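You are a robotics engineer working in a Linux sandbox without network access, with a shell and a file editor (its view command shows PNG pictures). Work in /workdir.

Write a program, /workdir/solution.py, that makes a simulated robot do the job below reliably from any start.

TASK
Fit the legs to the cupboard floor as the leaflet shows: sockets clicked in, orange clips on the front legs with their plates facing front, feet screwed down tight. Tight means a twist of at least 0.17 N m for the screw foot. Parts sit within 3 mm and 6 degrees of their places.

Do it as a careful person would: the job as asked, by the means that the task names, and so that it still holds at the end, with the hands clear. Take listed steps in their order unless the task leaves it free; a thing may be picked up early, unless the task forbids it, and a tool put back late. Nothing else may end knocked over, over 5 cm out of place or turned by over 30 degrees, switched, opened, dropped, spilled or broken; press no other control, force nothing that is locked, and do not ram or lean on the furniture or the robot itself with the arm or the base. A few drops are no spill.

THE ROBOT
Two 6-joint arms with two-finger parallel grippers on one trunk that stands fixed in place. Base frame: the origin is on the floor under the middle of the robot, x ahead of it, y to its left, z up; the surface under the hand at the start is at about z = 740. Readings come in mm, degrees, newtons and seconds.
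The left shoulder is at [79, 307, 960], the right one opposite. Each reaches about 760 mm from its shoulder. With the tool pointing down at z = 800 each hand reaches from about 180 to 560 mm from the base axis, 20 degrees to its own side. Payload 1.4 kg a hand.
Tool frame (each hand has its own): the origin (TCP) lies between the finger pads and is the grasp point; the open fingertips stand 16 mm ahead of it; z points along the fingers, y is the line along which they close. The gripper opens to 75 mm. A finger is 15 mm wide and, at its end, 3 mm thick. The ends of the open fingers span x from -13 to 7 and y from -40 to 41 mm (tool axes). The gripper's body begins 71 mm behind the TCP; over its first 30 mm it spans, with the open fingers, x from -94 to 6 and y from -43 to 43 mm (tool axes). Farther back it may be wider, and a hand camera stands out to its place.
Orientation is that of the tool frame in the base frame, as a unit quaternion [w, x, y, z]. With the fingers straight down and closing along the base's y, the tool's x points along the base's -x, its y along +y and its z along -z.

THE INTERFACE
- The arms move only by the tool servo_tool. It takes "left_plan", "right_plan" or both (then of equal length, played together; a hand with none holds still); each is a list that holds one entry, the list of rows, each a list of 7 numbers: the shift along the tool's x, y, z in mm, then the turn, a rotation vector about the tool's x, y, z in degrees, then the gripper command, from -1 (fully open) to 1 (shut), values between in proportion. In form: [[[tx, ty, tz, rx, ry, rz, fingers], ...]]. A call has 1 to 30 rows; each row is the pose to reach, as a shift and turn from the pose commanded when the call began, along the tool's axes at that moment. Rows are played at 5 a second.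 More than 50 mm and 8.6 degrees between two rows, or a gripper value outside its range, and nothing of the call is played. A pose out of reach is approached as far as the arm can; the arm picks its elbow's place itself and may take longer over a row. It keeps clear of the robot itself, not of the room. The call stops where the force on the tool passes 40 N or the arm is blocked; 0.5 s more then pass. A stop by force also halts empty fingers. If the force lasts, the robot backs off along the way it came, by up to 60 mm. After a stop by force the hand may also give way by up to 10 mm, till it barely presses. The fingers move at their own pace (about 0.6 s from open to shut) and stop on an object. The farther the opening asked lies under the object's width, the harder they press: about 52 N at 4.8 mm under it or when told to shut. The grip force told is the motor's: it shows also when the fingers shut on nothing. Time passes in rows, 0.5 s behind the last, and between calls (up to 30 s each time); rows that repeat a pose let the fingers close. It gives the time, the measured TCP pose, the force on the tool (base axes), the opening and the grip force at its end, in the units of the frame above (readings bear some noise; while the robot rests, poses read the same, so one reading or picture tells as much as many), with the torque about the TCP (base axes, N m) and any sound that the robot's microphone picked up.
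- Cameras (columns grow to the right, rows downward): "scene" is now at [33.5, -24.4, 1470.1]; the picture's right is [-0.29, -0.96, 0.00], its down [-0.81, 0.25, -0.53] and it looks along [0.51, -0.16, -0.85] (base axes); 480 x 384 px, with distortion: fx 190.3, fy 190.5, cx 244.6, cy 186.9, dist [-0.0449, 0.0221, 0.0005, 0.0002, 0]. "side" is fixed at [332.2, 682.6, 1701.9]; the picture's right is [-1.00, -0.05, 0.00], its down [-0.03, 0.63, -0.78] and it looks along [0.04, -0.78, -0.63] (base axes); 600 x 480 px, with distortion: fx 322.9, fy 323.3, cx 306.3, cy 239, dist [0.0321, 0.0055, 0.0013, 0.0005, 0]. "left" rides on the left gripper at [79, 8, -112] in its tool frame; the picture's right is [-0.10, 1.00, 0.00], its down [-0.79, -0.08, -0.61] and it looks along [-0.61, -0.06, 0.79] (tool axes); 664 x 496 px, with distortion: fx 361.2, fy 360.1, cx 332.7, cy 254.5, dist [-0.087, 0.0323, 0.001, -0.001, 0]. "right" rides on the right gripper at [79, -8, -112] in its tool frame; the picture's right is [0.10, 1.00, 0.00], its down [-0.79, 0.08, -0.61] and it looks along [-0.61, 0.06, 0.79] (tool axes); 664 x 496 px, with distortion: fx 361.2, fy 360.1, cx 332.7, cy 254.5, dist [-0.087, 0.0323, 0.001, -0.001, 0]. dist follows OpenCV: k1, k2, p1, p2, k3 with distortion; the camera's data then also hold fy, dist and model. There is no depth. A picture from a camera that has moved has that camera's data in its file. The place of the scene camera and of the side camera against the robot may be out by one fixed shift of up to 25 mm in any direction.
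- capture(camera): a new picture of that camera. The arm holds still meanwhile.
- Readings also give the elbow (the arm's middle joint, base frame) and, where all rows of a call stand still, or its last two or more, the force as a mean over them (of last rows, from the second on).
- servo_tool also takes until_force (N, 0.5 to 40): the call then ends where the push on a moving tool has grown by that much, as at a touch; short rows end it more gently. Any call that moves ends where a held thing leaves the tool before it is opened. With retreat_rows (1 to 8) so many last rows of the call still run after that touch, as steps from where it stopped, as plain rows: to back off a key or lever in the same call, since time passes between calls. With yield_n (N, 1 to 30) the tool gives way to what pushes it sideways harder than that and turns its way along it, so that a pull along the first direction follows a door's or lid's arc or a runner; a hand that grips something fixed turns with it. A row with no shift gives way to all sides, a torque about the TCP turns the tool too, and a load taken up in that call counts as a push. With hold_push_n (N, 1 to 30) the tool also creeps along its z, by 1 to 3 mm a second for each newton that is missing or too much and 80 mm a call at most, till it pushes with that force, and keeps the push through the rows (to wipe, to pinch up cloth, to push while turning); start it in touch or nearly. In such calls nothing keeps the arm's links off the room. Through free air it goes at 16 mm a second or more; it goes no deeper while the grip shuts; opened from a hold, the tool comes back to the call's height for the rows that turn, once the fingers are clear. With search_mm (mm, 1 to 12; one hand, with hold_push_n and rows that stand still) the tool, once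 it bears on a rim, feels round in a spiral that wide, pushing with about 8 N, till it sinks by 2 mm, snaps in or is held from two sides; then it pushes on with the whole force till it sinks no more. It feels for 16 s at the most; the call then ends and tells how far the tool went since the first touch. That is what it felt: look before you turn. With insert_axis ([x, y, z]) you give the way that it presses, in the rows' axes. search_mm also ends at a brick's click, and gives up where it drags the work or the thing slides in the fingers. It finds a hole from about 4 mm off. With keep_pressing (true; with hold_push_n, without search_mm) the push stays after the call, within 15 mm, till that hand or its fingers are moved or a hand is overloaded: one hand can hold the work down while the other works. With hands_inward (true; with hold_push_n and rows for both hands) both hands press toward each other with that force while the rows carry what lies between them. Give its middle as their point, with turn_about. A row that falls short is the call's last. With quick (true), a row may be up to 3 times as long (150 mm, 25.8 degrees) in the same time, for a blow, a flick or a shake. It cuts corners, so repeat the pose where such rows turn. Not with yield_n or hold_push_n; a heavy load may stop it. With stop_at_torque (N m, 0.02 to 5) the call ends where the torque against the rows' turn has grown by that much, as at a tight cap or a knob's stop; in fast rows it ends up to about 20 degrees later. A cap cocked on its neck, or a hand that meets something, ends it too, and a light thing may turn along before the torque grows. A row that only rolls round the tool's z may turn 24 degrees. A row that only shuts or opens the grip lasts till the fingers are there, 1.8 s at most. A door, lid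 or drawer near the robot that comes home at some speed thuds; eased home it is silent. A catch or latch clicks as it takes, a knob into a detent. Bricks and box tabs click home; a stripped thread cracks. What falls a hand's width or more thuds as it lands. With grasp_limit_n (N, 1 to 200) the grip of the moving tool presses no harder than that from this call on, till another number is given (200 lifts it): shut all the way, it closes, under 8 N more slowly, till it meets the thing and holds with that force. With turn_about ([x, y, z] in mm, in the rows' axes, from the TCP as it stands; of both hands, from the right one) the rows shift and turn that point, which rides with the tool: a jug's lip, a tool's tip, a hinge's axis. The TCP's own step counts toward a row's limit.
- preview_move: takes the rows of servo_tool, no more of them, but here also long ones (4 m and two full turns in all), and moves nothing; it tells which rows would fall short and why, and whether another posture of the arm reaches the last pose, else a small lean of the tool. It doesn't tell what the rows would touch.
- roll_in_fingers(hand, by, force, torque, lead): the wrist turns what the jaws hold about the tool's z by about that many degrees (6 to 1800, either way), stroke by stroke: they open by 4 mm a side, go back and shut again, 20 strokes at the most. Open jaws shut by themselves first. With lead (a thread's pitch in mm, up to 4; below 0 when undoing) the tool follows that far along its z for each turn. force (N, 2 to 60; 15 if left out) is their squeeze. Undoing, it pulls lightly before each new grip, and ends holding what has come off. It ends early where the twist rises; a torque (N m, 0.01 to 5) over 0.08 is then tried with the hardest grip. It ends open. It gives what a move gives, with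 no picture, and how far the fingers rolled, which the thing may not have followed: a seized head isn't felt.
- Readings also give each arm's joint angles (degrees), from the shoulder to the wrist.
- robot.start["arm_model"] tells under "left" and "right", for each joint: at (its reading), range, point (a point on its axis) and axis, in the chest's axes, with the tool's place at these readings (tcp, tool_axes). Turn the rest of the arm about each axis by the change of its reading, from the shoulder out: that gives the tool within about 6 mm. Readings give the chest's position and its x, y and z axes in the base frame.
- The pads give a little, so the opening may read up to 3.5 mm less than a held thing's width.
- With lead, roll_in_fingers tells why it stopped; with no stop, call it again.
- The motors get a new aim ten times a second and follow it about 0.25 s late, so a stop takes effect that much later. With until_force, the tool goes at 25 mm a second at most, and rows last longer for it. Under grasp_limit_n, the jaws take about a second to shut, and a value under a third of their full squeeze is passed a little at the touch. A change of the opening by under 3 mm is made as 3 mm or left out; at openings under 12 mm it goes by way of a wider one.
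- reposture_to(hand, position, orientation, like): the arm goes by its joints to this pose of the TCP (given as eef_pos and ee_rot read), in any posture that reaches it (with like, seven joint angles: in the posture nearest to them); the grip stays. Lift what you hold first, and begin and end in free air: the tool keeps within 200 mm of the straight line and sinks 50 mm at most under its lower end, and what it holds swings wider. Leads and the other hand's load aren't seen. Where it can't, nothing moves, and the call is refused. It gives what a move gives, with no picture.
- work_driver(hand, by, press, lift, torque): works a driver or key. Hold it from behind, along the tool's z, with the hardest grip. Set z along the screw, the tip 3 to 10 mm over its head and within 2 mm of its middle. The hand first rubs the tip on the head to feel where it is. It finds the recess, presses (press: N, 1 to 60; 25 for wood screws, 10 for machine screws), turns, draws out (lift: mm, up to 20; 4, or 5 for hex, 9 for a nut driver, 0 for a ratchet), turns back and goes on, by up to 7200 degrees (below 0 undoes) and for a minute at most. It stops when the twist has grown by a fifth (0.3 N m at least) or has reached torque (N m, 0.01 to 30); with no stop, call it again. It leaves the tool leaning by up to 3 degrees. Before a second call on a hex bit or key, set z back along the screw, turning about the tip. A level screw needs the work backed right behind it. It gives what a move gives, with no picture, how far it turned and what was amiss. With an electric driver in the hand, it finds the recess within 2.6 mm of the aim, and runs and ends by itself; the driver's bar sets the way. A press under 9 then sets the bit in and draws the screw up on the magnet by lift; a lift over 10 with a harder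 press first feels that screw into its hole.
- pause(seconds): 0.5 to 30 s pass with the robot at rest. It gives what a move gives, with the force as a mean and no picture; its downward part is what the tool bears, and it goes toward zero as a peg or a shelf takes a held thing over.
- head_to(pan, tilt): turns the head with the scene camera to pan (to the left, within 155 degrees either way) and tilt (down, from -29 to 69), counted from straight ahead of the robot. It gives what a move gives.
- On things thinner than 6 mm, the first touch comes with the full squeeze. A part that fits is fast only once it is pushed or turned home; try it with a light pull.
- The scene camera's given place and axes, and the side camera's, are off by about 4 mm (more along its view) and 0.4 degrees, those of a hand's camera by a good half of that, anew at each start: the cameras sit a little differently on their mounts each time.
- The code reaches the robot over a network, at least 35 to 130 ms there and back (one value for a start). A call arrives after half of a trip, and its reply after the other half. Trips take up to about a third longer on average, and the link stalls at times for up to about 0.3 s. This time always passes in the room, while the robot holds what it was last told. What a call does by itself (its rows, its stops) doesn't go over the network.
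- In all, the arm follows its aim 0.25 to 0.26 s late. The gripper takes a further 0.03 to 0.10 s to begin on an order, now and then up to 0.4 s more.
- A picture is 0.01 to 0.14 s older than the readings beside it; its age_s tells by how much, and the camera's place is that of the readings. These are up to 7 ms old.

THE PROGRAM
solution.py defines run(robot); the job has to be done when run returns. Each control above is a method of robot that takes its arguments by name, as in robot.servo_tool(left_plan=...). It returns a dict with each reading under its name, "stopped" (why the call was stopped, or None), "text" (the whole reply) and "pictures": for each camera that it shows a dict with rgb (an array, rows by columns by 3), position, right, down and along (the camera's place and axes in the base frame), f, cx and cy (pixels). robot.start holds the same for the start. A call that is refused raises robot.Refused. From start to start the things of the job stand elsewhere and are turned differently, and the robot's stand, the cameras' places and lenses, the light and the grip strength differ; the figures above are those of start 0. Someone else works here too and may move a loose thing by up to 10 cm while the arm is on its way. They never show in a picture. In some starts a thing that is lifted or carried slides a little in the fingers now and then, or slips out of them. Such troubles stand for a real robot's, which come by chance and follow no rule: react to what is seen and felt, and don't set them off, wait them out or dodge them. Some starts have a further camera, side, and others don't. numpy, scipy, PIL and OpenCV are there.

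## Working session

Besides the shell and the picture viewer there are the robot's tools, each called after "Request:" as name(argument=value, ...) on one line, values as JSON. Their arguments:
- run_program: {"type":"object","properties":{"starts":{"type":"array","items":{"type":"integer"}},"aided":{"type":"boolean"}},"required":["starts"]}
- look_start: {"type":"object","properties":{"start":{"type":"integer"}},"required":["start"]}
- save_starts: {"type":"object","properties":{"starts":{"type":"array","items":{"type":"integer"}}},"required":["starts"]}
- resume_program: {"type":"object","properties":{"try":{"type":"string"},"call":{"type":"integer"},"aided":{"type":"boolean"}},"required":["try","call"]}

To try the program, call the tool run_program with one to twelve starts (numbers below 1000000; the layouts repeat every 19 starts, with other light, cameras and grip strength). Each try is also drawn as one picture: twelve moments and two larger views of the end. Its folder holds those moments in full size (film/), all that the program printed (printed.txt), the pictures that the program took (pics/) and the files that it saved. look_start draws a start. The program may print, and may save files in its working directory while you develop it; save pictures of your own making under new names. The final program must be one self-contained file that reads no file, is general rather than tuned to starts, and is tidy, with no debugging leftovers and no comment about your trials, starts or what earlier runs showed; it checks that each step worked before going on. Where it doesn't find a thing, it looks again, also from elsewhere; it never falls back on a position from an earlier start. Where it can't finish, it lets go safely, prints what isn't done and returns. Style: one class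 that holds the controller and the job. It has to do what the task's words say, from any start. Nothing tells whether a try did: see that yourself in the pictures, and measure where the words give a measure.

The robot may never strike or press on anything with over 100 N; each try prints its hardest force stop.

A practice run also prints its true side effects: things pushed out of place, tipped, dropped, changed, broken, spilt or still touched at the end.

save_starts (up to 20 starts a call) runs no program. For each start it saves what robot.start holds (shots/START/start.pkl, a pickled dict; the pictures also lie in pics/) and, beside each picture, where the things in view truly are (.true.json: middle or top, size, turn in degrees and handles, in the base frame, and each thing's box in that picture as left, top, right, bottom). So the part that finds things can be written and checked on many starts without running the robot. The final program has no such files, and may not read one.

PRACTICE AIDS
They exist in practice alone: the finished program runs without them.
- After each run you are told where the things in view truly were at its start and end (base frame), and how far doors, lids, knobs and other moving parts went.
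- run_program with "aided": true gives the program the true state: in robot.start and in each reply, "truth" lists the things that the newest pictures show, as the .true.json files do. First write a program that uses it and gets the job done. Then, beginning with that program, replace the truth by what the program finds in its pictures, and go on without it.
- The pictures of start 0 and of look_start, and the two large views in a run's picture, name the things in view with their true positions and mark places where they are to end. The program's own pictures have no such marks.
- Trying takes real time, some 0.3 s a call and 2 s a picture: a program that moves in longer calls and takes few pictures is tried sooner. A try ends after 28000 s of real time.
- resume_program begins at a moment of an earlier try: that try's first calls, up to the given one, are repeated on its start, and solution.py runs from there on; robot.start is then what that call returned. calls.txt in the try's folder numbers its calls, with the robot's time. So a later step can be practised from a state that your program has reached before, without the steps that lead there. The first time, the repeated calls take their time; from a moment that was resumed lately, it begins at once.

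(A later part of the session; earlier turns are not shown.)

```bash
cd /workdir && cat tmp/t80.py && ls runs/040_start315 runs/040_start315/film | head -60 && sed -n '340,365p' runs/040_start315/calls.txt | cut -c1-260
```

```text
import glob,json,os,sys
from PIL import Image, ImageDraw
d=f'/workdir/runs/{int(sys.argv[1]):03d}_start{sys.argv[2]}'; t0,t1=float(sys.argv[3]),float(sys.argv[4]); w=int(sys.argv[5]) if len(sys.argv)>5 else 266; h=w*496//664; k=1330//w
calls=[l.split() for l in open(d+'/calls.txt')]
caps=[(int(c[0]),float(c[1])) for c in calls if c[3]=='capture']
fs=sorted((p for p in glob.glob(d+'/pics/*.png') if int(os.path.basename(p).split('_')[0])>0),key=lambda p:int(os.path.basename(p).split('_')[0]))
sel=[(c,f) for c,f in zip(caps,fs) if t0<c[1]<t1]
W=Image.new('RGB',(k*w,((len(sel)+k-1)//k)*h))
for i,(c,f) in enumerate(sel):
    im=Image.open(f).convert('RGB').rotate(180).resize((w,h)); ImageDraw.Draw(im).text((3,3),str(c),fill=(255,0,0)); W.paste(im,((i%k)*w,(i//k)*h))
W.save('/workdir/tmp/a.png')
runs/040_start315:
calls.pkl
calls.txt
ck101.pkl
ck121.pkl
ck153.pkl
ck179.pkl
ck203.pkl
ck216.pkl
ck301.pkl
ck306.pkl
ck361.pkl
ck55.pkl
ck85.pkl
film
film.png
log.txt
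ov
pics
printed.txt
snaps.pkl
solution.py

runs/040_start315/film:
00_0s.png
01_26s.png
02_49s.png
03_92s.png
04_119s.png
05_157s.png
06_196s.png
07_246s.png
08_306s.png
09_412s.png
10_517s.png
11_612s.png
340 505.3 s capture
341 516.6 s servo_tool
342 516.7 s capture
343 529.4 s servo_tool
344 530.4 s servo_tool
345 530.5 s capture
346 531.4 s servo_tool
347 533.9 s servo_tool
348 535.0 s servo_tool
349 536.0 s servo_tool
350 536.8 s servo_tool
351 538.0 s servo_tool
352 538.1 s capture
353 539.4 s servo_tool
354 543.1 s servo_tool
355 545.7 s servo_tool
356 547.1 s servo_tool
357 547.2 s capture
358 548.9 s servo_tool
359 551.5 s servo_tool
360 552.5 s servo_tool
361 554.4 s servo_tool
362 555.4 s servo_tool
363 558.2 s servo_tool
364 558.3 s capture
365 561.6 s servo_tool
```

```bash
cd /workdir && cat src/e_job.py
```

```text
    # ------------------------------------------------------------ choosing grasps

    def awkwardness(self, hand, tools, opening, rise, ignore, wanted=12):
        """How hard it is for a hand to come down by rise to each of these tool poses; inf if it can't."""
        room = np.minimum(self.room(hand, tools), self.room(hand, lifted(tools, rise)))
        costs, near = np.full(room.shape, np.inf), room > 2
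        if near.any():
            points, tools = gripper_points(opening), tools[near]
            tops = lifted(tools, rise)
            own = np.minimum(self.robot_gap(hand, tools, opening), self.robot_gap(hand, tops, opening))
            gaps = [0.6 * own - 1.5, self.clearance(apply_each(tools, points[points[:, 2] < -10]), ignore)]
            for share in (0, 0.4, 0.8) if np.any(tops[:, 0, 3] > tools[:, 0, 3] + 5) else (0,):
                gaps.append(self.clearance(apply_each(tools + share * (tops - tools), points), ignore, ground=False))
            gap = np.min(gaps, 0)
            sway = np.nan_to_num(arm_joints(hand, tools)[:, 4] - 90)
            cost = 30 / room[near] + np.maximum(wanted - gap, 0) ** 2 / wanted + (sway / 40) ** 2
            costs[near] = np.where(gap > -3, cost, np.inf)
        return costs

    def blindness(self, hand, tools, point):
        """How badly the robot's shelf hides a point from the camera at each of these tool poses."""
        eyes = (tools @ self.mount[hand])[..., :3, 3]
        return np.clip(6 - shelf_gap(eyes, np.subtract(point, eyes)) / 2, 0, 20)

    def lean_costs(self, hand, point, opening, rise, ignore):
        """Awkwardness of each heading and pitch for a hand whose pads meet at a point."""
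        tools = shift(*point) @ LEANS
        costs = self.awkwardness(hand, tools, opening, rise, ignore) + ((PITCHES - 18) / 22) ** 2
        return costs + np.minimum(self.blindness(hand, lifted(tools, rise), point), 5)

    def table_costs(self, part, place):
        kind = part.kind
        return {hand: self.lean_costs(hand, apply(place, [0, 0, kind.grip]), kind.opening, kind.rise, [part])
                for hand in SIDE}

    def corner_costs(self, name, corner):
        kind, ignore = KINDS[name], self.stack(corner) + [p for p in self.loose(name) if self.on_floor(p)]
        point = apply(self.seat(name, corner), [0, 0, kind.grip])
        extra = 25 * (name == "leg") * (PITCHES < -5)  # held like that, a leg hides its square peg from the camera
        extra = extra + (name == "socket") * np.maximum(np.abs(PITCHES - 10) - 12, 0) ** 2 / 30  # it would skid
        return {hand: self.lean_costs(hand, point, kind.width + 14, kind.travel + kind.hover, ignore) + extra
                for hand in SIDE}

    def on_floor(self, part):
        return self.ground_height(part.pose[:3, 3]) > TABLE

    def repeat_costs(self, hand, part, headings):
        """What speaks against headings from which the hand has tried for this part before."""
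        earlier = [heading for by, heading, spot in self.tried
                   if by == hand and np.linalg.norm(spot - part.pose[:3, 3]) < 25]
        return 6 * np.exp(-(wrap(np.subtract.outer(headings, earlier)) / 25) ** 2).sum(-1)

    def grip_costs(self, hand, part, place):
        costs = self.repeat_costs(hand, part, HEADINGS)
        if part.name == "clip":  # the fingers have to keep off its plate and its gap
            skew = np.abs(wrap(HEADINGS - yaw_of(place) - 90, 180))
            costs += np.where(skew < 33, (skew / 12) ** 2, np.inf)
        return costs[:, None]

    def pair_up(self, part, start, pick_costs, end, put_costs):
        """The cheapest grasp that serves at both ends, given each hand's costs there."""
        period, ways = part.kind.period or 7.5, []
        steps = {int(round((yaw_of(end) - yaw_of(start) + spin) / 7.5)) for spin in np.arange(0, 360, period)}
        for hand in SIDE:
            costs = pick_costs[hand] + self.grip_costs(hand, part, start)
            costs += np.min([np.roll(put_costs[hand], -step, 0) for step in steps], 0)
            heading, pitch = np.unravel_index(costs.argmin(), costs.shape)
            ways.append(Record(part=part, hand=hand, lean=LEANS[heading, pitch, :3, :3], cost=costs[heading, pitch],
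                               corner=None, place=end))
        return min(ways, key=lambda way: way.cost)

    def free_places(self, part):
        """Places where a part can be stood for a while, the handiest for both arms first."""
        spots = [apply(self.floor(), [x, 5, 0]) for x in (0, -50, 50) if part.name != "foot"]
        grid = box(range(240, 480, 40), range(-280, 281, 40), [TABLE])
        spots += sorted(grid, key=lambda spot: np.hypot(spot[0] - 300, spot[1]))
        places = []
        for spot in spots:
            clear = self.clearance(spot + [[0, 0, 5]], [part], ground=False) > 50
            level = np.all(self.ground_height(spot + circle(45, 0, 12)) == round(spot[2]))
            borne = cv2.pointPolygonTest(self.bench, tuple(spot[:2]), False) > 0
            if clear and level and borne and all(np.linalg.norm(spot - p[:3, 3]) > 45 for p in places):
                places.append(upright(*spot))
        return places[:10]

    def effort(self, part, corner):
        """Roughly what it takes to pick a part up and to put one on a corner."""
        ends = self.table_costs(part, part.pose), self.corner_costs(part.name, corner)
        return sum(min(60, *(costs[hand].min() for hand in SIDE)) for costs in ends)

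    def first_of(self, moves):
        """Which move to make first: an easy one that is not in the way of the others, or that they would hinder."""
        efforts, harm = np.array([self.effort(*move) for move in moves]), np.zeros((len(moves), len(moves)))
        for i, j in itertools.permutations(range(len(moves)), 2):
            part, corner = moves[i]
            place, part.pose, part.corner = part.pose, np.eye(4), corner
            harm[i, j] = self.effort(*moves[j]) - efforts[j]
            part.pose, part.corner = place, None
        on_floor = np.array([self.on_floor(part) for part, _ in moves])
        return np.argmin((harm - harm.T).sum(1) + (efforts / 13) ** 3 - 150 * on_floor)

    def plan(self, name):
        """The next move: a loose part straight to a free corner, or first to a place where it is easier to take."""
        parts, corners = [p for p in self.loose(name) if not p.kind.tilt], self.open_corners(name)
        picks = [self.table_costs(part, part.pose) for part in parts]
        puts = {corner: self.corner_costs(name, corner) for corner in corners}
        ways = {(index, corner): self.pair_up(part, part.pose, picks[index], self.seat(name, corner), puts[corner])
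                for index, part in enumerate(parts) for corner in corners}
        pairings = [list(enumerate(order)) for order in itertools.permutations(corners, len(parts))]
        pairing = min(pairings, key=lambda pairs: sum(min(ways[pair].cost, 40) for pair in pairs))

        index, corner = pairing[self.first_of([(parts[index], corner) for index, corner in pairing])]
        part, best = parts[index], ways[index, corner]
        best.corner = corner
        best.cost += 25 * (name == "leg" and part.pose[0, 3] < SHADE_REACH)  # its peg doesn't show in the shadow
        for place in self.free_places(part) if best.cost > 20 else []:
            there = self.table_costs(part, place)
            for yaw in np.arange(0, part.kind.period or 1, 15):
                rest = place @ upright(0, 0, 0, yaw)
                way = self.pair_up(part, part.pose, picks[index], rest, there)
                way.cost += 8 + self.pair_up(part, rest, there, self.seat(name, corner), puts[corner]).cost
                best = min(best, way, key=lambda option: option.cost)
        if np.isinf(best.cost):
            self.forget(part, part.pose[:2, 3])
            raise Setback(f"no hand can take a {name} to its corner")
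        return best

    def plan_righting(self, part):
        """The grasp across a fallen part and where to turn it toward upright, or else to lay it more handily."""
        kind, spins, ways = part.kind, np.arange(0, 360, part.kind.flats), []
        holds = np.array([tool_pose((0, 0, kind.grip), side, angle) @ shift(*-PAD)
                          for side in (-90, 90) for angle in range(-180, 180, 5)])
        tools, point = part.pose @ pose(turn(2, spins))[:, None] @ holds, apply(part.pose, [0, 0, kind.grip])
        gap = self.clearance(apply_each(tools, np.concatenate(finger_solids(kind.opening))), self.parts)
        either = np.where(gap > -3, np.maximum(2 - gap, 0) ** 2, np.inf)
        either += (lean_of(tools) / 40) ** 2 + (tools[..., 2, 1] / 0.2) ** 2

        def put_costs(hand, turns, tilt):
            puts = turns[:, None] @ resting(kind, tilt) @ holds
            return self.awkwardness(hand, puts, kind.width + 14, 30, [part], 8) + (lean_of(puts) / 40) ** 2

        for hand in SIDE:
            picks = either + self.awkwardness(hand, tools, kind.opening, kind.rise, [part], 8)
            picks += self.repeat_costs(hand, part, heading_of(tools))
            picks += self.blindness(hand, lifted(tools, kind.rise), point)
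            for place in self.free_places(part)[:5] if np.isfinite(picks).any() else []:
                turns = place @ pose(turn(2, HEADINGS[::2]))
                righted, laid = put_costs(hand, turns, kind.righted), put_costs(hand, turns, kind.tilt)
                onward = (laid + righted.min(0)).min(1, keepdims=True)
                for tilt, puts in ((kind.righted, righted), (kind.tilt, laid + np.minimum(onward, 60) + 25)):
                    costs = picks[:, None] + puts
                    spin, yaw, hold = np.unravel_index(costs.argmin(), costs.shape)
                    rests = turns[yaw] @ pose(turn(2, [0, -7.5, 7.5, -15, 15])) @ resting(kind, tilt, -spins[spin])
                    ways.append(Record(hand=hand, lean=tools[spin, hold, :3, :3], cost=costs.min(), rests=rests))
        best = min(ways, key=lambda way: way.cost, default=None)
        if best is None or np.isinf(best.cost):
            self.forget(part, point[:2])
            raise Setback(f"no hand can stand a fallen {part.name} up")
        return best

    def handiest(self, hand, poses, rise, ignore):
        """Which of these poses of the held part is the handiest."""
        part = self.held[hand]
        costs = self.awkwardness(hand, np.array(poses) @ inverse(part.grasp), part.kind.width + 14, rise, ignore)
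        return None if np.isinf(costs.min()) else costs.argmin()

    # ------------------------------------------------------------ taking hold

    def see_part(self, view, part):
        """Corrects a loose part's place from a view. Gives how far it was off, or None if it isn't seen."""
        if shelf_gap(view.camera[:3, 3], self.middle_of(part) - view.camera[:3, 3]) < 0:
            return None
        fit = self.locate(view, part.kind, part.pose, self.mask(view, [part], part), 36, not part.kind.tilt)
        if fit.support < 0.6 or fit.count < 25:
            return None
        moved, spun = np.linalg.norm(fit.moved), abs(wrap(yaw_of(fit.pose) - yaw_of(part.pose), 90))
        part.pose = shift(*fit.moved) @ part.pose if fit.peg_hidden and moved < 7 and spun > 10 else fit.pose
        if fit.support > 0.8 and 0 < fit.excess[2] < 7 and not part.kind.tilt:  # the arm hangs lower than reckoned
            part.pose = shift(*fit.excess) @ part.pose
        return moved

    def see_held(self, view, least_support=0.55):
        """Corrects how the held part sits in the fingers from a view."""
        part = self.held[view.hand]
        mask = self.mask(view, [part], part)

        def fit_near(grasp, spread, reaches):
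            pivot, axes = shift(*apply(inverse(grasp), PAD)), pose(grasp[:3, :3].T)

            def place(x):
                change = axes @ from_step(x[:6]) @ inverse(axes) @ upright(0, 0, 0, x[6])
                return view.from_tool @ grasp @ pivot @ change @ inverse(pivot)

            return fit_shape(view, part.kind.shape, place, spread, mask, reaches=reaches)

        fit = fit_near(part.grasp, part.spread, (5, 3, 2.5, 2.5))
        for grasp, scale, reaches in ((part.taken, 0.7, (5, 3, 2.5, 2.5)), (part.grasp, 1, (10, 7, 5, 3, 2.5)),
                                      (part.grasp, 2, (22, 16, 11, 7, 5, 3, 2.5))):
            if fit.support < 0.88:
                other = fit_near(grasp, np.diag(scale * GRASP_SPREAD) ** 2, reaches)
                fit = other if other.support > fit.support + 0.08 else fit
        if fit.support > least_support:
            part.grasp = inverse(view.from_tool) @ fit.to_camera
            part.spread = fit.covariance + np.diag(0.15 * GRASP_SPREAD) ** 2

    def pick(self, hand, part, lean):
        kind = part.kind
        self.tried.append((hand, heading_of(lean), part.pose[:3, 3]))
        self.take_turn(hand)
        self.fingers[hand] = 1 - kind.opening / 37.5

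        def grip_pose(rise=0.0):
            return lifted(pose(lean, apply(part.pose, [0, 0, kind.grip])) @ shift(*-PAD), rise)

        def hover():
            if np.isinf(self.awkwardness(hand, grip_pose()[None], kind.opening, kind.rise, [part])[0]):
                raise Setback(f"a {part.name} has to be taken another way")
            if not self.travel(hand, grip_pose(kind.rise)):
                raise Setback(f"the way to a {part.name} is blocked")

        for _ in range(3):
            hover()
            moved = self.see_part(self.photograph(hand), part)
            if moved is None:
                view = self.look_at(hand, self.middle_of(part), 240)
                if view is None or self.see_part(view, part) is None:
                    self.forget(part, part.pose[:2, 3])
                    raise Setback(f"a {part.name} is not where it was")
                hover()
            if moved is None or moved < 7:
                break
        self.line(hand, grip_pose(kind.rise))
        if not self.settle(hand, grip_pose(), mm=1.2, degrees=1.5, tries=4, until_force=16):
            raise Setback(f"the fingers did not get round a {part.name}")
        self.set_fingers(hand, 0, grasp_limit_n=200)
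        if not kind.width - 5 < self.opening(hand) < kind.width + 3:
            self.set_fingers(hand, kind.opening)
            self.forget(part, part.pose[:2, 3])
            raise Setback(f"the fingers missed a {part.name}")
        part.grasp, part.spread = inverse(self.tool(hand)) @ part.pose, np.diag(GRASP_SPREAD) ** 2
        part.grasp[1, 3] -= apply(part.grasp, [0, 0, kind.grip])[1]
        self.held[hand], part.taken = part, part.grasp
        self.see_held(self.photograph(hand), 0.8)
        self.line(hand, lifted(self.tool(hand), max(28, kind.travel + 8) if self.on_floor(part) else 28))

    def let_go(self, hand):
        part, self.held[hand] = self.held[hand], None
        self.set_fingers(hand, part.kind.width + 14)

    def rise(self, hand, mm):
        self.line(hand, shift(z=mm) @ self.tool(hand))
< truncated lines 252-285 >
...elf.find_floor(view)

    def line_up(self, hand, corner):
        """Brings the held part over a corner. Gives the turn at which it is to go in."""
        part = self.held[hand]
        kind, above = part.kind, part.kind.travel + part.kind.hover
        spins = np.arange(0, 360, kind.period or 7.5)
        if part.name == "clip":  # screwing the foot on will drag it back, the farther the more the hand leans
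            spins = spins + 3 + min(abs(self.plan_strokes(corner).pitch), 30) / 10
        asides = [-0.8 * np.array(CORNERS[corner])] if part.name == "leg" else []  # a leg hides its own socket
        for aside in asides + [(0, 0)] * 4:
            seat = self.seat(part.name, corner)
            choice = self.handiest(hand, [seat @ upright(0, 0, 0, spin) for spin in spins], above, self.stack(corner))
            if choice is None:
                break
            goal = upright(*aside, above, spins[choice])
            if self.travel(hand, seat @ goal @ inverse(part.grasp)) and self.look(hand):
                if np.linalg.norm(self.held_offset(hand, corner) - [0, 0, above]) < 7:
                    return spins[choice]
        raise Setback(f"the {part.name} can't be brought over its corner")

    def held_offset(self, hand, corner):
        part = self.held[hand]
        return (inverse(self.seat(part.name, corner)) @ self.tool(hand) @ part.grasp)[:3, 3]

    def insert(self, hand, corner):
        """Pushes the held part home at a corner, trying again to one side where it meets the rim."""
        part, spin = self.held[hand], self.line_up(hand, corner)
        kind, home, clicks = part.kind, THREAD_START * (part.name == "foot"), self.clicks

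        def goal(x, y, z):
            return self.seat(part.name, corner) @ upright(x, y, z, spin) @ inverse(part.grasp)

        def is_home():
            return self.clicks > clicks if part.name == "socket" else self.held_offset(hand, corner)[2] < home + 2.5

        def meet(aim):
            for force in (kind.push, kind.push + 8):  # the joints' friction may end a push before anything is met
                self.push(hand, goal(*aim, kind.travel - 20), force)
                if self.held_offset(hand, corner)[2] < kind.travel + 1.3:
                    break
            self.loosen_floor(0.4, 0.15)
            return self.held_offset(hand, corner)

        def drive_home():
            for force in kind.push + np.array([0, 6, 12]):
                x, y, height = self.held_offset(hand, corner)
                if is_home():
                    break
                if height < home + 7:
                    self.press(hand, force)
                else:
                    self.push(hand, goal(x, y, home - 24), force)
            return is_home()

        odds, rims, since_look = 1 / (1 + np.sum(PECKS ** 2, 1) / 2.5) ** 2.5, [kind.travel], np.inf
        for _ in range(12):
            if since_look >= 3:
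                self.settle(hand, goal(0, 0, kind.travel + 5), part.grasp[:3, 3], mm=1.0, tries=4)
                if not self.look(hand):
                    spin = self.line_up(hand, corner)
                since_look = 0
            aim = PECKS[(catch_chance(PECKS[:, None] - PECKS, kind.slack, 0.4) @ odds).argmax()]
            self.settle(hand, goal(*aim, kind.travel + 2), part.grasp[:3, 3], mm=0.5)
            tried = self.held_offset(hand, corner)[:2]
            *spot, height = meet(aim)
            slid, entered = np.linalg.norm(spot - tried) > 7, height < np.median(rims) - 3
            if (part.name == "socket" and is_home()) or (entered and not slid and drive_home()):
                return self.leave_fitted(hand, corner, spin)
            if not entered:
                rims.append(height)
            since_look += 3 if slid or entered else 1
            odds *= 1 - 0.85 * catch_chance(PECKS - tried, kind.slack, 0.25)
            self.rise(hand, kind.travel + 4 - self.held_offset(hand, corner)[2])
        raise Setback(f"the {part.name} would not go in")

    def leave_fitted(self, hand, corner, spin):
        """Lets go of a part at its corner and checks by eye that it sits right."""
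        part = self.held[hand]
        kind, home = KINDS[part.name], THREAD_START * (part.name == "foot")
        yaw = wrap(yaw_of(inverse(self.floor()) @ self.tool(hand) @ part.grasp), kind.period) if kind.period else 0
        part.kind, part.corner, part.pose = kind, corner, upright(0, 0, home, yaw)
        self.let_go(hand)
        self.rise(hand, 12 if part.name == "foot" else kind.travel + 20)
        view = self.photograph(hand)
        self.see_floor(view)
        self.inspect(view, part)
        askew = part.name == "clip" and abs(yaw_of(part.pose) - spin) > 2 + 0.5 * self.setbacks
        if part.name == "socket":
            part.pose = np.eye(4)
        elif part.pose[2, 3] > home + 4 or askew:
            part.pose, part.corner = self.pose_of(part), None
            raise Setback(f"the {part.name} does not sit right")
        part.done = part.name != "foot"

    def inspect(self, view, part):
        """Measures the height and turn of a part at its corner. False if it can't be made out."""
        base = view.from_world @ self.pose_of(part)
        spread = np.diag([0.7, 0.7, 4, 0.5, 0.5, 6 if part.kind.period else 0.01]) ** 2
        mask = view.robot if part.name == "foot" else self.mask(view, [part], part)
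        fits = [fit_shape(view, part.kind.shape, lambda x: base @ from_step(x), spread, mask, reaches=reaches)
                for reaches in ((5, 3, 2.5, 2.5), (16, 11, 7, 5, 3, 2.5))]
        fit = fits[int(fits[1].support > fits[0].support + 0.08)]
        if fit.support < 0.6 or fit.count < 30:
            return False
        part.pose = part.pose @ upright(0, 0, fit.x[2], fit.x[5])
        return True

    # ------------------------------------------------------------ screwing

    def plan_strokes(self, corner):
        """The hand, pitch and range of headings that turn a corner's foot with the longest easy stroke."""
        tools = shift(*apply(self.seat("foot", corner), [0, 0, KINDS["foot"].grip])) @ LEANS
        plans = []
        for hand in SIDE:
            costs = self.awkwardness(hand, tools, 68, THREAD_START + 22, self.stack(corner))
            for pitch, first in itertools.product(range(len(PITCHES)), range(len(HEADINGS))):
                worst = np.maximum.accumulate(np.roll(costs[:, pitch], -first)[:21])
                merits = 40 * np.log(np.arange(21) + 1e-3) - 3 * worst - abs(PITCHES[pitch])
                steps = merits.argmax()
                plans.append(Record(merit=merits[steps], hand=hand, pitch=PITCHES[pitch],
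                                    end=HEADINGS[first], start=HEADINGS[first] + 7.5 * steps))
        best = max(plans, key=lambda plan: plan.merit)
        if np.isinf(best.merit) or best.start == best.end:
            raise Setback("no hand can turn a foot")
        return best

    def screw(self, part):
        """Turns a foot down its thread, stroke by stroke, till it is tight."""
        plan = self.plan_strokes(part.corner)
        hand, grip = plan.hand, KINDS["foot"].grip

        def at(heading, rise=0.0):
            return tool_pose(apply(self.pose_of(part), [0, 0, grip + rise]), heading, plan.pitch) @ shift(*-PAD)

        def heading_now():
            middle = (plan.start + plan.end) / 2
            return middle + wrap(heading_of(self.tool(hand)) - middle)

        def swing(end, step, lead, **options):
            start, origin = heading_now(), inverse(self.reading(hand))
            headings = np.linspace(start, end, int(abs(end - start) / step) + 2)[1:]
            joints = [self.joints_for(hand, at(h, lead * (h - start) / 360)) for h in headings]
            rows = [to_step(origin @ arm_frames(hand, j)[-1]) for j in joints if not np.isnan(j).any()]
            stopped = self.servo(hand, rows or [np.zeros(6)], **options)["stopped"]
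            return stopped, start - heading_now()

        self.take_turn(hand)
        self.fingers[hand] = 1 - 68 / 37.5
        if not (self.travel(hand, at(plan.start, 22)) and self.find_floor(self.photograph(hand))):
            raise Setback("the hand did not get over a foot")
        self.line(hand, at(plan.start, 22))
        turned, stops = 0.0, 0
        while turned < 2600 and stops < 6 and not part.done:
            self.settle(hand, at(plan.start), mm=1.5, degrees=2, tries=2)
            view = self.photograph(hand)
            self.loosen_floor(0.5, 0.2)
            if not any([self.see_floor(view), self.inspect(view, part)]):
                raise Setback("a foot can't be made out")
            self.settle(hand, at(plan.start), mm=1.0, degrees=2, tries=3)
            last = stops > 0 and part.pose[2, 3] < 2.5
            self.set_fingers(hand, 0, grasp_limit_n=22 if last else 18)
            if not 45 < self.opening(hand) < 53:
                self.set_fingers(hand, 68)
                raise Setback("the fingers missed a foot")
            if last:
                stopped, angle = swing(max(plan.end, plan.start - 40), 2, 0, stop_at_torque=0.3)
                part.done = bool(stopped)
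            else:
                stopped, angle = swing(plan.end, 7.5, THREAD_PITCH, stop_at_torque=0.2)
            stops = stops + 1 if stopped else 0
            turned += max(angle, 10)
            part.pose = shift(z=max(part.pose[2, 3] - THREAD_PITCH * angle / 360, 0))
            self.set_fingers(hand, 68)
            if not part.done:
                swing(plan.start, 14, 0, quick=True)
        self.rise(hand, 30)
        if not part.done:
            raise Setback("a foot did not come tight")

    # ------------------------------------------------------------ straightening

    def plate_skew(self, clip):
        """Measures how far a fitted clip's plate is turned from the front."""
        plate = apply(self.pose_of(clip), PLATE_TOP)
        for aside, hand in itertools.product((0, 40, -40), sorted(SIDE, key=lambda hand: SIDE[hand] * plate[1])):
            view = self.look_at(hand, plate, 200, yaw_of(self.floor()) + 90 + aside)
            if view is not None and self.find_floor(view) and self.inspect(view, clip):
                return yaw_of(clip.pose)
        raise Setback("a clip can't be made out")

    def pinch_plate(self, clip):
        """Shuts the fingers lightly on the ends of a clip's plate where it should be, which draws it there."""
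        headings = np.array([-90, 90]) - PLATE_PLAY * np.sign(yaw_of(clip.pose))
        holds = np.array([tool_pose(PLATE_TOP, h, p) @ shift(*-PAD) for h in headings for p in PITCHES])
        tools = self.seat("clip", clip.corner) @ holds
        costs = {hand: self.awkwardness(hand, tools, 70, 70, [clip], 8) + (lean_of(tools) / 25) ** 2 for hand in SIDE}
        hand = min(SIDE, key=lambda hand: costs[hand].min())
        choice = costs[hand].argmin()
        self.take_turn(hand)
        self.set_fingers(hand, 70)
        if np.isinf(costs[hand][choice]) or not self.travel(hand, lifted(tools[choice], 70)):
            raise Setback("no hand can get at a clip's plate")
        if self.find_floor(self.photograph(hand)):
            goal = self.seat("clip", clip.corner) @ holds[choice]
            if self.line(hand, lifted(goal, 70)) and self.settle(hand, goal, mm=1.0, tries=4, until_force=16):
                self.set_fingers(hand, 0, grasp_limit_n=10)
                self.set_fingers(hand, 70)
            self.line(hand, lifted(goal, 70))

    def straighten(self, clip):
        """Checks a clip's turn, which screwing its foot on may have changed, and corrects it."""
        for _ in range(3):
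            clip.done = abs(self.plate_skew(clip)) < min(3.5 + self.setbacks, 6)
            if clip.done:
                return
            self.pinch_plate(clip)
        raise Setback("a clip's plate would not face the front")

    # ------------------------------------------------------------ the job

    def fit_next(self, name):
        for part in self.parts:
            if part.name == name and part.corner is not None and not part.done:
                return self.screw(part) if name == "foot" else self.straighten(part)
        if self.missing(name):
            self.search(name)
        if not self.loose(name):
            raise Setback(f"a {name} can't be found")
        for part in self.loose(name):
            if part.kind.tilt and (self.on_floor(part) or all(p.kind.tilt for p in self.loose(name))):
                return self.stand_up(part)
        way = self.plan(name)
        self.pick(way.hand, way.part, way.lean)
        if way.corner is not None:
            self.insert(way.hand, way.corner)
            if name == "foot":
                self.screw(way.part)
        else:
            spins = np.arange(0, 360, KINDS[name].period or 7.5)
            if not self.set_down(way.hand, [way.place @ upright(0, 0, 0, spin) for spin in spins]):
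                raise Setback(f"the {name} can't be brought to a free place")

    def free_hands(self):
        """Lifts the hands off the work and puts down whatever they still hold."""
        for hand in SIDE:
            part = self.held[hand]
            if self.tool(hand)[2, 3] < FLOOR_TOP + 140:
                self.rise(hand, 28)
            if part is not None:
                rests = pose(turn(2, HEADINGS)) @ resting(part.kind, part.kind.tilt, part.kind.spin)
                if not any(self.set_down(hand, place @ rests) for place in self.free_places(part)):
                    self.line(hand, shift(z=TABLE - self.tool(hand)[2, 3]) @ self.tool(hand), 4, until_force=8)
                    self.let_go(hand)
                    self.forget(part, self.tool(hand)[:2, 3])
                    self.rise(hand, 60)

    def fit_all(self, name):
        """Fits all parts of a name, starting afresh after each setback. False if it has to give up."""
        self.setbacks, troubled = 0, False
        for _ in range(30):
            if not self.open_corners(name) or self.setbacks >= 10:
                break
            try:
                if troubled:
                    self.free_hands()
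                troubled = False
                self.fit_next(name)
            except Setback as setback:
                print(f"Trying again: {setback}.")
                self.setbacks, troubled = self.setbacks + 1, True
        return not self.open_corners(name)

    def run(self):
        try:
            if self.survey() and all(self.fit_all(name) for name in KINDS):
                for part in self.parts:
                    part.done = part.name != "clip"  # the clips are checked once more
                self.fit_all("clip")
            self.free_hands()
            for hand in SIDE:
                self.park(hand)
        except Setback as setback:
            print(f"Stopping: {setback}.")
        left = [f"{len(self.open_corners(name))} x {name}" for name in KINDS if self.open_corners(name)]
        print("Not done: " + ", ".join(left) if left else "All legs are fitted.")
```

```bash
cd /workdir && sed -n 248,290p src/e_job.py && python3 tmp/t80.py 40 315 525 562 440
```

```text
        self.set_fingers(hand, part.kind.width + 14)

    def rise(self, hand, mm):
        self.line(hand, shift(z=mm) @ self.tool(hand))

    def set_down(self, hand, poses):
        """Puts the held part down in the handiest of these poses. False if the hand can't get to any."""
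        part, choice = self.held[hand], self.handiest(hand, poses, 30, [])
        if choice is None or not self.travel(hand, shift(z=25) @ poses[choice] @ inverse(part.grasp)):
            return False
        view = self.photograph(hand)
        self.see_floor(view)
        self.see_held(view)
        goal = poses[choice] @ inverse(part.grasp)
        self.settle(hand, shift(z=8) @ goal, mm=1.5, tries=3)
        self.line(hand, shift(z=-12) @ goal, 2, until_force=8)
        part.pose = shift(*(self.tool(hand) @ part.grasp - poses[choice])[:2, 3]) @ poses[choice]
        self.let_go(hand)
        self.rise(hand, KINDS[part.name].rise + 10)
        if part.kind.tilt:
            self.forget(part, part.pose[:2, 3])
        else:
            part.kind = KINDS[part.name]
        return True

    def stand_up(self, part):
        way = self.plan_righting(part)
        self.pick(way.hand, part, way.lean)
        if not self.set_down(way.hand, way.rests):
            raise Setback(f"a fallen {part.name} can't be brought to a free place")

    # ------------------------------------------------------------ fitting

    def look(self, hand):
        """Measures the held part and the floor in one view. False if the hand had to go and look for the floor."""
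        view = self.photograph(hand)
        self.see_held(view)
        return self.find_floor(view)

    def line_up(self, hand, corner):
        """Brings the held part over a corner. Gives the turn at which it is to go in."""
        part = self.held[hand]
        kind, above = part.kind, part.kind.travel + part.kind.hover
```

View /workdir/tmp/a.png

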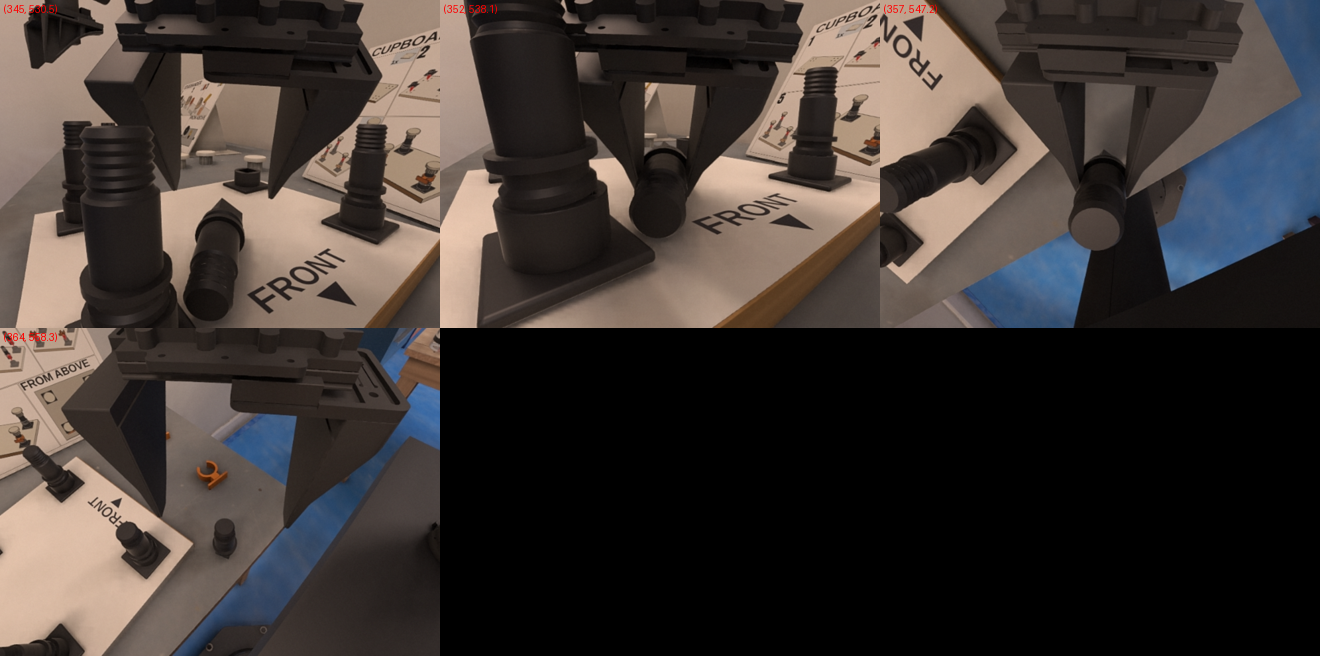

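```bash
cd /workdir && sed -n 1,380p src/d_robot.py
```

```text
# ---------------------------------------------------------------- the controller

# What is learnt about each arm: joint offsets, base shift and lean, camera mount, joint flex, joint play.
OFFSET, BASE, MOUNT, FLEX, PLAY = slice(0, 6), slice(6, 11), slice(11, 17), slice(17, 21), slice(21, 27)
ARM_STATE = {"left": slice(0, 27), "right": slice(27, 54)}
FLOOR_STATE = slice(54, 57)
ARM_MEAN = np.r_[np.zeros(17), 0.04, 0.03, 0.65, 1.0, np.zeros(6)]
PLAY_SPREAD = 0.12
ARM_SPREAD = np.r_[1, 1, 1, 2.5, 2.5, 2.5, 7, 7, 5, 0.3, 0.4, 3, 2.5, 3, 0.3, 0.3, 0.3,
                   0.02, 0.05, 0.2, 0.3, [PLAY_SPREAD] * 6]
HEADINGS = np.arange(-180, 180, 7.5)
PITCHES = np.arange(-35, 56, 5.0)
LEANS = np.array([[tool_pose((0, 0, 0), h, p) @ shift(*-PAD) for p in PITCHES] for h in HEADINGS])
FLOOR_VIEWS = [((330, -110, 1000), 25, 5), ((320, -60, 960), 75, 5), ((340, -130, 950), -15, 15),
               ((430, -80, 940), 20, 30)]
SHELF_VIEW = ((185, -130, 930), 0, 0)
BENCH_VIEWS = [((480, -180, 980), -30, 20), ((360, -380, 940), 60, 30), ((440, -380, 980), 90, -10),
               ((240, -300, 980), 30, 0), ((240, -260, 980), -30, 0), ((270, -250, 990), 0, -20)]
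SEARCH_SPOTS = [(270, -100), (550, -100), (550, -330), (270, -350)]
GRASP_SPREAD = np.array([2.5, 0.7, 2.5, 0.7, 3, 0.7, 5])  # shifts and turns in the fingers, then the part's own turn
PECKS = box(np.arange(-4, 4.1, 0.4), np.arange(-4, 4.1, 0.4), [0])[:, :2]
BENCH_GRID = np.arange(165, 760, 4.0), np.arange(-500, 520, 4.0)


def catch_chance(misses, slack, blur):
    """How likely a part is to go in when it comes down this far off."""
    return 1 / (1 + np.exp((np.linalg.norm(misses, axis=-1) - slack) / blur))


class Setback(Exception):
    """A step went wrong in a way that calls for a new look and a new plan."""


class LegFitter:
    """Fits sockets, legs, clips and feet to the cupboard floor, guided by the hand cameras."""

    def __init__(self, robot):
        self.robot = robot
        self.now = dict(robot.start)
        self.mount = {}
        for hand in SIDE:
            picture = robot.start["pictures"][hand]
            axes = Rotation.from_matrix(np.c_[picture["right"], picture["down"], picture["along"]])
            self.mount[hand] = inverse(self.reading(hand)) @ pose(axes.as_matrix(), picture["position"])
        self.state = np.r_[ARM_MEAN, ARM_MEAN, 0, 0, 0]
        self.spread = np.diag(np.r_[ARM_SPREAD, ARM_SPREAD, 15, 15, 4] ** 2)
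        self.looked_at = {hand: self.joints(hand) for hand in SIDE}
        self.fingers = {hand: -1.0 for hand in SIDE}
        self.held = {hand: None for hand in SIDE}
        self.parts, self.tried, self.lost_at = [], [], {}
        self.clicks = self.setbacks = 0
        self.floor_known = False
        self.leaflets, self.jig, self.bench = [], None, None

    # ------------------------------------------------------------ where the hands truly are

    def reading(self, hand):
        w, x, y, z = self.now[hand + "_ee_rot"]
        return pose(Rotation.from_quat([x, y, z, w]).as_matrix(), self.now[hand + "_eef_pos"])

    def joints(self, hand):
        joints = arm_joints(hand, self.reading(hand))
        return np.delete(self.now[hand + "_joint angles"], 2) if np.isnan(joints).any() else joints

    def opening(self, hand):
        return self.now[hand + "_gripper_width"]

    def arm_errors(self, hand, joints, state):
        """What the joints truly stand at beyond their readings, and the true place of the arm's base."""
        own = state[ARM_STATE[hand]]
        flex = np.r_[0, own[FLEX], 0] * gravity_torques(hand, arm_frames(hand, joints))
        play = own[PLAY] * np.exp(-np.abs(joints - self.looked_at[hand]) / 3)
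        foot = shift(60, -300 * SIDE[hand], 960)
        return own[OFFSET] + flex + play, foot @ from_step(np.r_[own[BASE], 0]) @ inverse(foot)

    def tool(self, hand, joints=None, state=None):
        joints = self.joints(hand) if joints is None else joints
        errors, base = self.arm_errors(hand, joints, self.state if state is None else state)
        return base @ arm_frames(hand, joints + errors)[-1]

    def joints_for(self, hand, tool):
        """The joint readings at which the tool truly has this pose."""
        joints = arm_joints(hand, tool)
        for _ in range(2):
            errors, base = self.arm_errors(hand, np.nan_to_num(joints, nan=45), self.state)
            joints = arm_joints(hand, inverse(base) @ tool) - errors
        return joints

    def rough_joints(self, hand, tools):
        """The joints' true angles at many true tool poses, and roughly what they read there."""
        errors, base = self.arm_errors(hand, np.array([0.0, 40, 70, 50, 90, 0]), self.state)
        angles = arm_joints(hand, inverse(base) @ tools)
        return angles, angles - errors

    def room(self, hand, tools):
        """Roughly how many degrees the joints have left at true tool poses."""
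        angles, readings = self.rough_joints(hand, tools)
        room = np.minimum(readings - JOINT_LOW, JOINT_HIGH - readings).min(-1)
        return np.nan_to_num(np.minimum(room, angles[..., 2] - JOINT_LOW[2]), nan=-90)

    def robot_gap(self, hand, tools, opening):
        """How near the hand comes to the robot itself: truly, or by the readings, which the controller goes by."""
        read, points = arm_frames(hand, self.rough_joints(hand, tools)[1])[-1], gripper_points(opening)
        return np.fmin(to_robot(apply_each(tools, points)), to_robot(apply_each(read, points))).min(-1)

    def camera_mount(self, hand, state):
        return from_step(state[ARM_STATE[hand]][MOUNT]) @ self.mount[hand]

    def camera(self, view, state):
        return self.tool(view.hand, view.joints, state) @ self.camera_mount(view.hand, state)

    def floor(self, state=None):
        x, y, yaw = (self.state if state is None else state)[FLOOR_STATE]
        return upright(x, y, FLOOR_TOP, yaw)

    def seat(self, name, corner):
        return self.floor() @ shift(*CORNERS[corner], KINDS[name].seat)

    def pose_of(self, part):
        return part.pose if part.corner is None else self.seat(part.name, part.corner) @ part.pose

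    def middle_of(self, part):
        return apply(self.pose_of(part), [0, 0, part.kind.height / 2])

    def ground_height(self, places):
        local = (np.asarray(places)[..., :2] - self.floor()[:2, 3]) @ self.floor()[:2, :2]
        return np.where(np.all(np.abs(local) < FLOOR_HALF, -1), FLOOR_TOP, TABLE)

    def loose(self, name=None):
        return [p for p in self.parts if p.corner is None and name in (None, p.name) and not self.in_hand(p)]

    def in_hand(self, part):
        return any(part is held for held in self.held.values())

    def forget(self, part, near):
        """Strikes a part off as lost and notes where to look for it first."""
        self.parts = [p for p in self.parts if p is not part]
        self.lost_at[part.name] = np.array(near)

    def fitted(self, name, corner):
        return next((p for p in self.parts if p.name == name and p.corner == corner), None)

    def stack(self, corner):
        return [p for p in self.parts if p.corner == corner]

    def open_corners(self, name):
        return [c for c in range(KINDS[name].count) if not any(p.name == name and p.done for p in self.stack(c))]

    def missing(self, name):
        return KINDS[name].count - sum(part.name == name for part in self.parts)

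    # ------------------------------------------------------------ looking

    def photograph(self, hand):
        view = make_view(self.robot.capture(camera=hand)["pictures"][hand])
        view.hand, view.joints, view.opening = hand, self.joints(hand), self.opening(hand)
        view.ground_height = self.ground_height
        self.forget_play(view)
        self.aim(view)
        return view

    def forget_play(self, view):
        """The play in a joint is new once the joint has moved."""
        kept = np.ones(len(self.state))
        kept[ARM_STATE[view.hand]][PLAY] = np.exp(-np.abs(view.joints - self.looked_at[view.hand]) / 3)
        self.state *= kept
        self.spread = self.spread * np.outer(kept, kept) + np.diag((1 - kept ** 2) * PLAY_SPREAD ** 2)
        self.looked_at[view.hand] = view.joints

    def aim(self, view):
        """Sets a view's camera pose and its mask of the robot itself from what is known now."""
        view.camera = self.camera(view, self.state)
        view.from_world, view.from_tool = inverse(view.camera), inverse(self.camera_mount(view.hand, self.state))
        view.robot = paint(view, shelf_mask(view), gripper_solids(view.opening), view.from_tool, 3)

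    def to_camera(self, view, part):
        return view.from_tool @ part.grasp if part is self.held[view.hand] else view.from_world @ self.pose_of(part)

    def mask(self, view, ignore=(), subject=None):
        """The robot and the known parts, but for those to ignore and those that a subject stands out against."""
        mask = view.robot.copy()
        for part in self.parts:
            if any(part is other for other in ignore) or (self.in_hand(part) and part is not self.held[view.hand]):
                continue
            to_camera = self.to_camera(view, part)
            if subject is not None and subject.kind.shape.tone != part.kind.shape.tone:
                if apply(to_camera, [0, 0, part.kind.height])[2] > self.to_camera(view, subject)[2, 3]:
                    continue
            paint(view, mask, part.kind.solids, to_camera, 4)
        return mask

    def measure(self, view, shape, predict, mask, reaches, start=None):
        """Fits a shape whose camera-frame pose is predict(state); gives the fit and the state that it points to."""
        state = self.state
        for _ in range(3):
            expected = predict(state)
            slopes = np.stack([to_step(inverse(expected) @ predict(state + d)) for d in 1e-3 * np.eye(len(state))], 1)
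            slopes /= 1e-3
            mean = slopes @ (self.state - state)
            covariance = slopes @ self.spread @ slopes.T + np.diag([0.01] * 3 + [0.0004] * 3)
            first = None if start is None else to_step(inverse(expected) @ start) - mean
            fit = fit_shape(view, shape, lambda x: expected @ from_step(mean + x), covariance, mask, first, reaches)
            gain = self.spread @ slopes.T @ np.linalg.inv(covariance)
            state, start, reaches = self.state + gain @ fit.x, fit.to_camera, reaches[-2:]
            if fit.support < 0.6 or np.linalg.norm((mean + fit.x)[3:]) < 1:
                break
        fit.surprise = np.sqrt(fit.x @ np.linalg.solve(covariance, fit.x))
        fit.state, fit.spread = state, self.spread - gain @ (covariance - fit.covariance) @ gain.T
        return fit

    def learn(self, view, fit):
        self.state, self.spread = fit.state, (fit.spread + fit.spread.T) / 2
        from_tool, part = view.from_tool, self.held[view.hand]
        self.aim(view)
        if part is not None:
            part.grasp = inverse(view.from_tool) @ from_tool @ part.grasp

    def see_fingers(self, view):
        """Learns how the camera sits on the gripper from the open fingers."""
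        mask, shape = view.robot * 0, make_shape("dark", finger_solids(view.opening))
        mask[290:] = 1
        fit = self.measure(view, shape, lambda state: inverse(self.camera_mount(view.hand, state)), mask,
                           (9, 6, 4, 3, 2.5), slide_shape(view, shape, view.from_tool, mask, 22)[1])
        if fit.support > 0.7:
            self.learn(view, fit)
        return fit.support > 0.7

    def see_shelf(self, view):
        """Ties what is seen to the robot itself by its shelf's edge, in a view from over the shelf."""
        xs, ys = np.arange(-24, 24, 0.5), view.camera[1, 3] + np.arange(-70, 71, 5)
        spots = apply(view.from_world, box(xs, ys, [0]) + SHELF_EDGE).reshape(len(xs), len(ys), 3)
        grey, orange = (sample(image, project(view, spots)) for image in (view.grey, view.orange))
        change = np.abs(grey[4:] / (grey[:-4] + 1) - 1) + np.abs(orange[4:] - orange[:-4]) > 0.09
        firsts = np.where(change.any(0), change.argmax(0) + 4, -np.inf)
        middle = np.median(firsts)
        if middle < 6 or np.mean(np.abs(firsts - middle) < 6) < 0.6:
            return

        def edge_x(state):
            camera = self.camera(view, state)
            sight = camera[:3, :3] @ spots[min(int(middle), len(xs) - 1), len(ys) // 2]
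            return camera[0, 3] + sight[0] * (SHELF_EDGE[2] - camera[2, 3]) / sight[2]

        found = edge_x(self.state)
        slopes = np.array([edge_x(self.state + d) - found for d in 1e-3 * np.eye(len(self.state))]) / 1e-3
        gain = self.spread @ slopes / (slopes @ self.spread @ slopes + 1.5 ** 2)
        self.learn(view, Record(state=self.state + gain * (SHELF_EDGE[0] - found),
                                spread=self.spread - np.outer(gain, slopes @ self.spread)))

    def floor_shape(self, holes):
        """The floor, with or without its free holes, and the black parts fitted so far, which are also returned."""
        shape, shown = make_shape("dark", [], [], [rectangle(*FLOOR_HALF, 0)]), []
        for corner, (x, y) in enumerate(CORNERS):
            socket, leg = self.fitted("socket", corner), self.fitted("leg", corner)
            if socket is None and holes:
                shape.ground += [circle(3.9, 0, 12)[::-1] + peg + [x, y, 0] for peg in PEGS]
            for part in (p for p in (socket, leg) if p is not None and p.done):
                placed = shift(x, y, part.kind.seat) @ part.pose
                shape.solids += [apply(placed, solid) for solid in part.kind.shape.solids]
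                shape.marks += [apply(placed, mark) for mark in part.kind.shape.marks if leg is None]
                shown.append(part)
        return shape, shown

    def fit_floor(self, view, start=None):
        """Fits the floor where it is expected or, first by its rim alone, from a rough camera-frame pose."""
        def predict(state):
            return inverse(self.camera(view, state)) @ self.floor(state)

        shape, shown = self.floor_shape(holes=True)
        mask = self.mask(view, shown)
        if start is not None:
            rim = self.floor_shape(holes=False)[0]
            start = self.measure(view, rim, predict, mask, (30, 22, 16, 11, 7, 5, 3), start).to_camera
        return self.measure(view, shape, predict, mask, (7, 5, 3, 2.5), start)

    def loosen_floor(self, mm, degrees):
        self.spread[FLOOR_STATE, FLOOR_STATE] += np.diag([mm, mm, degrees]) ** 2

    def see_floor(self, view):
        """Corrects the arm and the floor from a view. True if the floor was seen about where it is held to be."""
        fit = self.fit_floor(view)
        if fit.count >= 60 and (fit.support < 0.7 or fit.surprise > 4.5):
            before, play = self.spread.copy(), np.arange(len(self.state))[ARM_STATE[view.hand]][PLAY]
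            self.loosen_floor(3, 1.2)
            self.spread[play, play] += 0.6 ** 2
            shape, shown = self.floor_shape(holes=False)
            expected = view.from_world @ self.floor()
            starts = expected, slide_shape(view, shape, expected, self.mask(view, shown), 44)[1]
            wide = max((self.fit_floor(view, start) for start in starts), key=lambda f: f.support)
            fit = wide if wide.support > max(fit.support - 0.03, 0.7) else fit
            self.spread = before
        if fit.support < 0.6 or fit.count < 60:
            return False
        self.learn(view, fit)
        return True

    def search_floor(self, view, moved):
        """Looks for the floor all over a view. Unless the floor may have moved, a mismatch is the arm's."""
        before = self.state.copy(), self.spread.copy()
        if self.floor_known:
            x, y, yaw = self.state[FLOOR_STATE]
            span = np.arange(-130, 131, 10.0)
            grid = x + span, y + span, yaw + np.arange(-40, 41, 5.0)
        else:
            grid = np.arange(260, 600, 12.0), np.arange(-260, 260, 12.0), np.arange(-180, 0, 6.0)
        fits = []
        places = sheet_candidates([view], rectangle(*FLOOR_HALF, 0), shift(z=FLOOR_TOP), *grid, 5)
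        for (x, y, yaw), half_turn in itertools.product(places, [0] if self.floor_known else [0, 180]):
            if moved:
                self.state[FLOOR_STATE] = x, y, yaw + half_turn
                self.loosen_floor(15, 4)
            fit = self.fit_floor(view, view.from_world @ upright(x, y, FLOOR_TOP, yaw + half_turn))
            fit.merit = fit.support * min(fit.count / 250, 1) + self.front_evidence(view, fit.to_camera)
            fits.append(fit)
            self.state, self.spread = before[0].copy(), before[1].copy()
        best = max(fits, key=lambda f: f.merit, default=None)
        if best is None or best.support < 0.8 or best.count < (120 if self.floor_known else 250) or best.surprise > 6:
            return False
        self.learn(view, best)
        self.floor_known = True
        return True

    @staticmethod
    def front_evidence(view, to_camera):
        """How much darker the floor is where the word FRONT should be than at the opposite edge."""
        ink = []
        for side in (-1, 1):
            spots = box(np.arange(-40, 41, 2), side * np.arange(68, 112, 2), [0])
            pixels = project(view, apply(to_camera, spots))
            grey = sample(view.grey, pixels[usable(view, view.robot, pixels)])
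            if len(grey) < 0.6 * len(spots):
                ink.append(0.07)
            else:
                ink.append(min(np.mean(grey < 0.7 * np.percentile(grey, 80)), 0.14))
        return ink[0] - ink[1]

    def locate(self, view, kind, guess, mask, reach, any_way):
        """Fits a part that rests near the guessed pose, turned any way or about as guessed."""
        middle, eye = apply(guess, [0, 0, kind.height / 2]), view.camera[:3, 3]
        shape = kind.rough
        if shape.tone == "dark" and middle[0] < SHADE_REACH:  # its lit top may be brighter than the shadow
            shape = make_shape("either", shape.solids, shape.marks)

        def placed(step):
            return shift(*middle) @ from_step(step) @ shift(*-middle) @ guess

        slid = [(*slide_shape(view, shape, view.from_world @ placed([0, 0, 0, 0, 0, yaw]), mask, reach), yaw)
                for yaw in np.arange(0, kind.period * any_way or 1, 15.0)]
        give = 5 if kind.tilt % 180 else 0.3
        spread, fits = np.diag([8, 8, 1 + give / 3, give, give, 15 if kind.period else 0.01]) ** 2, []
        for _, to_camera, yaw in sorted(slid, key=lambda s: -s[0])[:3]:
            sight = apply(view.camera @ to_camera, [0, 0, kind.height / 2]) - eye
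            spot = eye + sight * (middle[2] - eye[2]) / sight[2]
            base = shift(*-spot) @ placed(np.r_[spot - middle, 0, 0, yaw])
            fits.append(fit_shape(view, shape, lambda s: view.from_world @ shift(*spot) @ from_step(s) @ base,
                                  spread, mask))
        fit = max(fits, key=lambda f: f.support)
        fit.pose, corners = view.camera @ fit.to_camera, np.concatenate(kind.solids)
        sunk = apply(guess, corners)[:, 2].min() - apply(fit.pose, corners)[:, 2].min()
        fit.excess = (eye - middle) * sunk / (middle - eye)[2]  # from where it rests to where its size puts it
        fit.pose = shift(*-fit.excess) @ fit.pose
        fit.moved = (apply(fit.pose, [0, 0, kind.height / 2]) - middle) * [1, 1, 0]
        fit.peg_hidden = kind is KINDS["leg"] and np.linalg.norm((eye - middle)[:2]) < 0.36 * (eye[2] - guess[2, 3])
        if not kind.tilt % 180:
            fit.pose = placed(np.r_[fit.moved, 0, 0, wrap(yaw_of(fit.pose) - yaw_of(guess))])
        return fit

    def guesses(self, views, kinds, xs, ys):
        """Poses on the table or the floor at which parts of these like kinds may rest, away from the known parts."""
        taken, spots = [self.middle_of(p) for p in self.parts if not self.in_hand(p)], []
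        for spot in part_candidates(views, kinds[0], xs, ys):
            if all(np.linalg.norm((other - spot)[:2]) > 22 for other in taken + spots):
                spots.append(spot)
        guesses = []
        for (x, y, z), kind in itertools.product(spots[:self.missing(kinds[0].name) + 6], kinds):
            propped = 0 < kind.tilt < 45  # it only stays like that against the floor's edge
            if not propped or np.ptp(self.ground_height(circle(35, 0) + [x, y, 0])):
                guesses.append((kind, shift(x, y, TABLE if propped else z) @ resting(kind, kind.tilt, kind.spin)))
        return guesses
```

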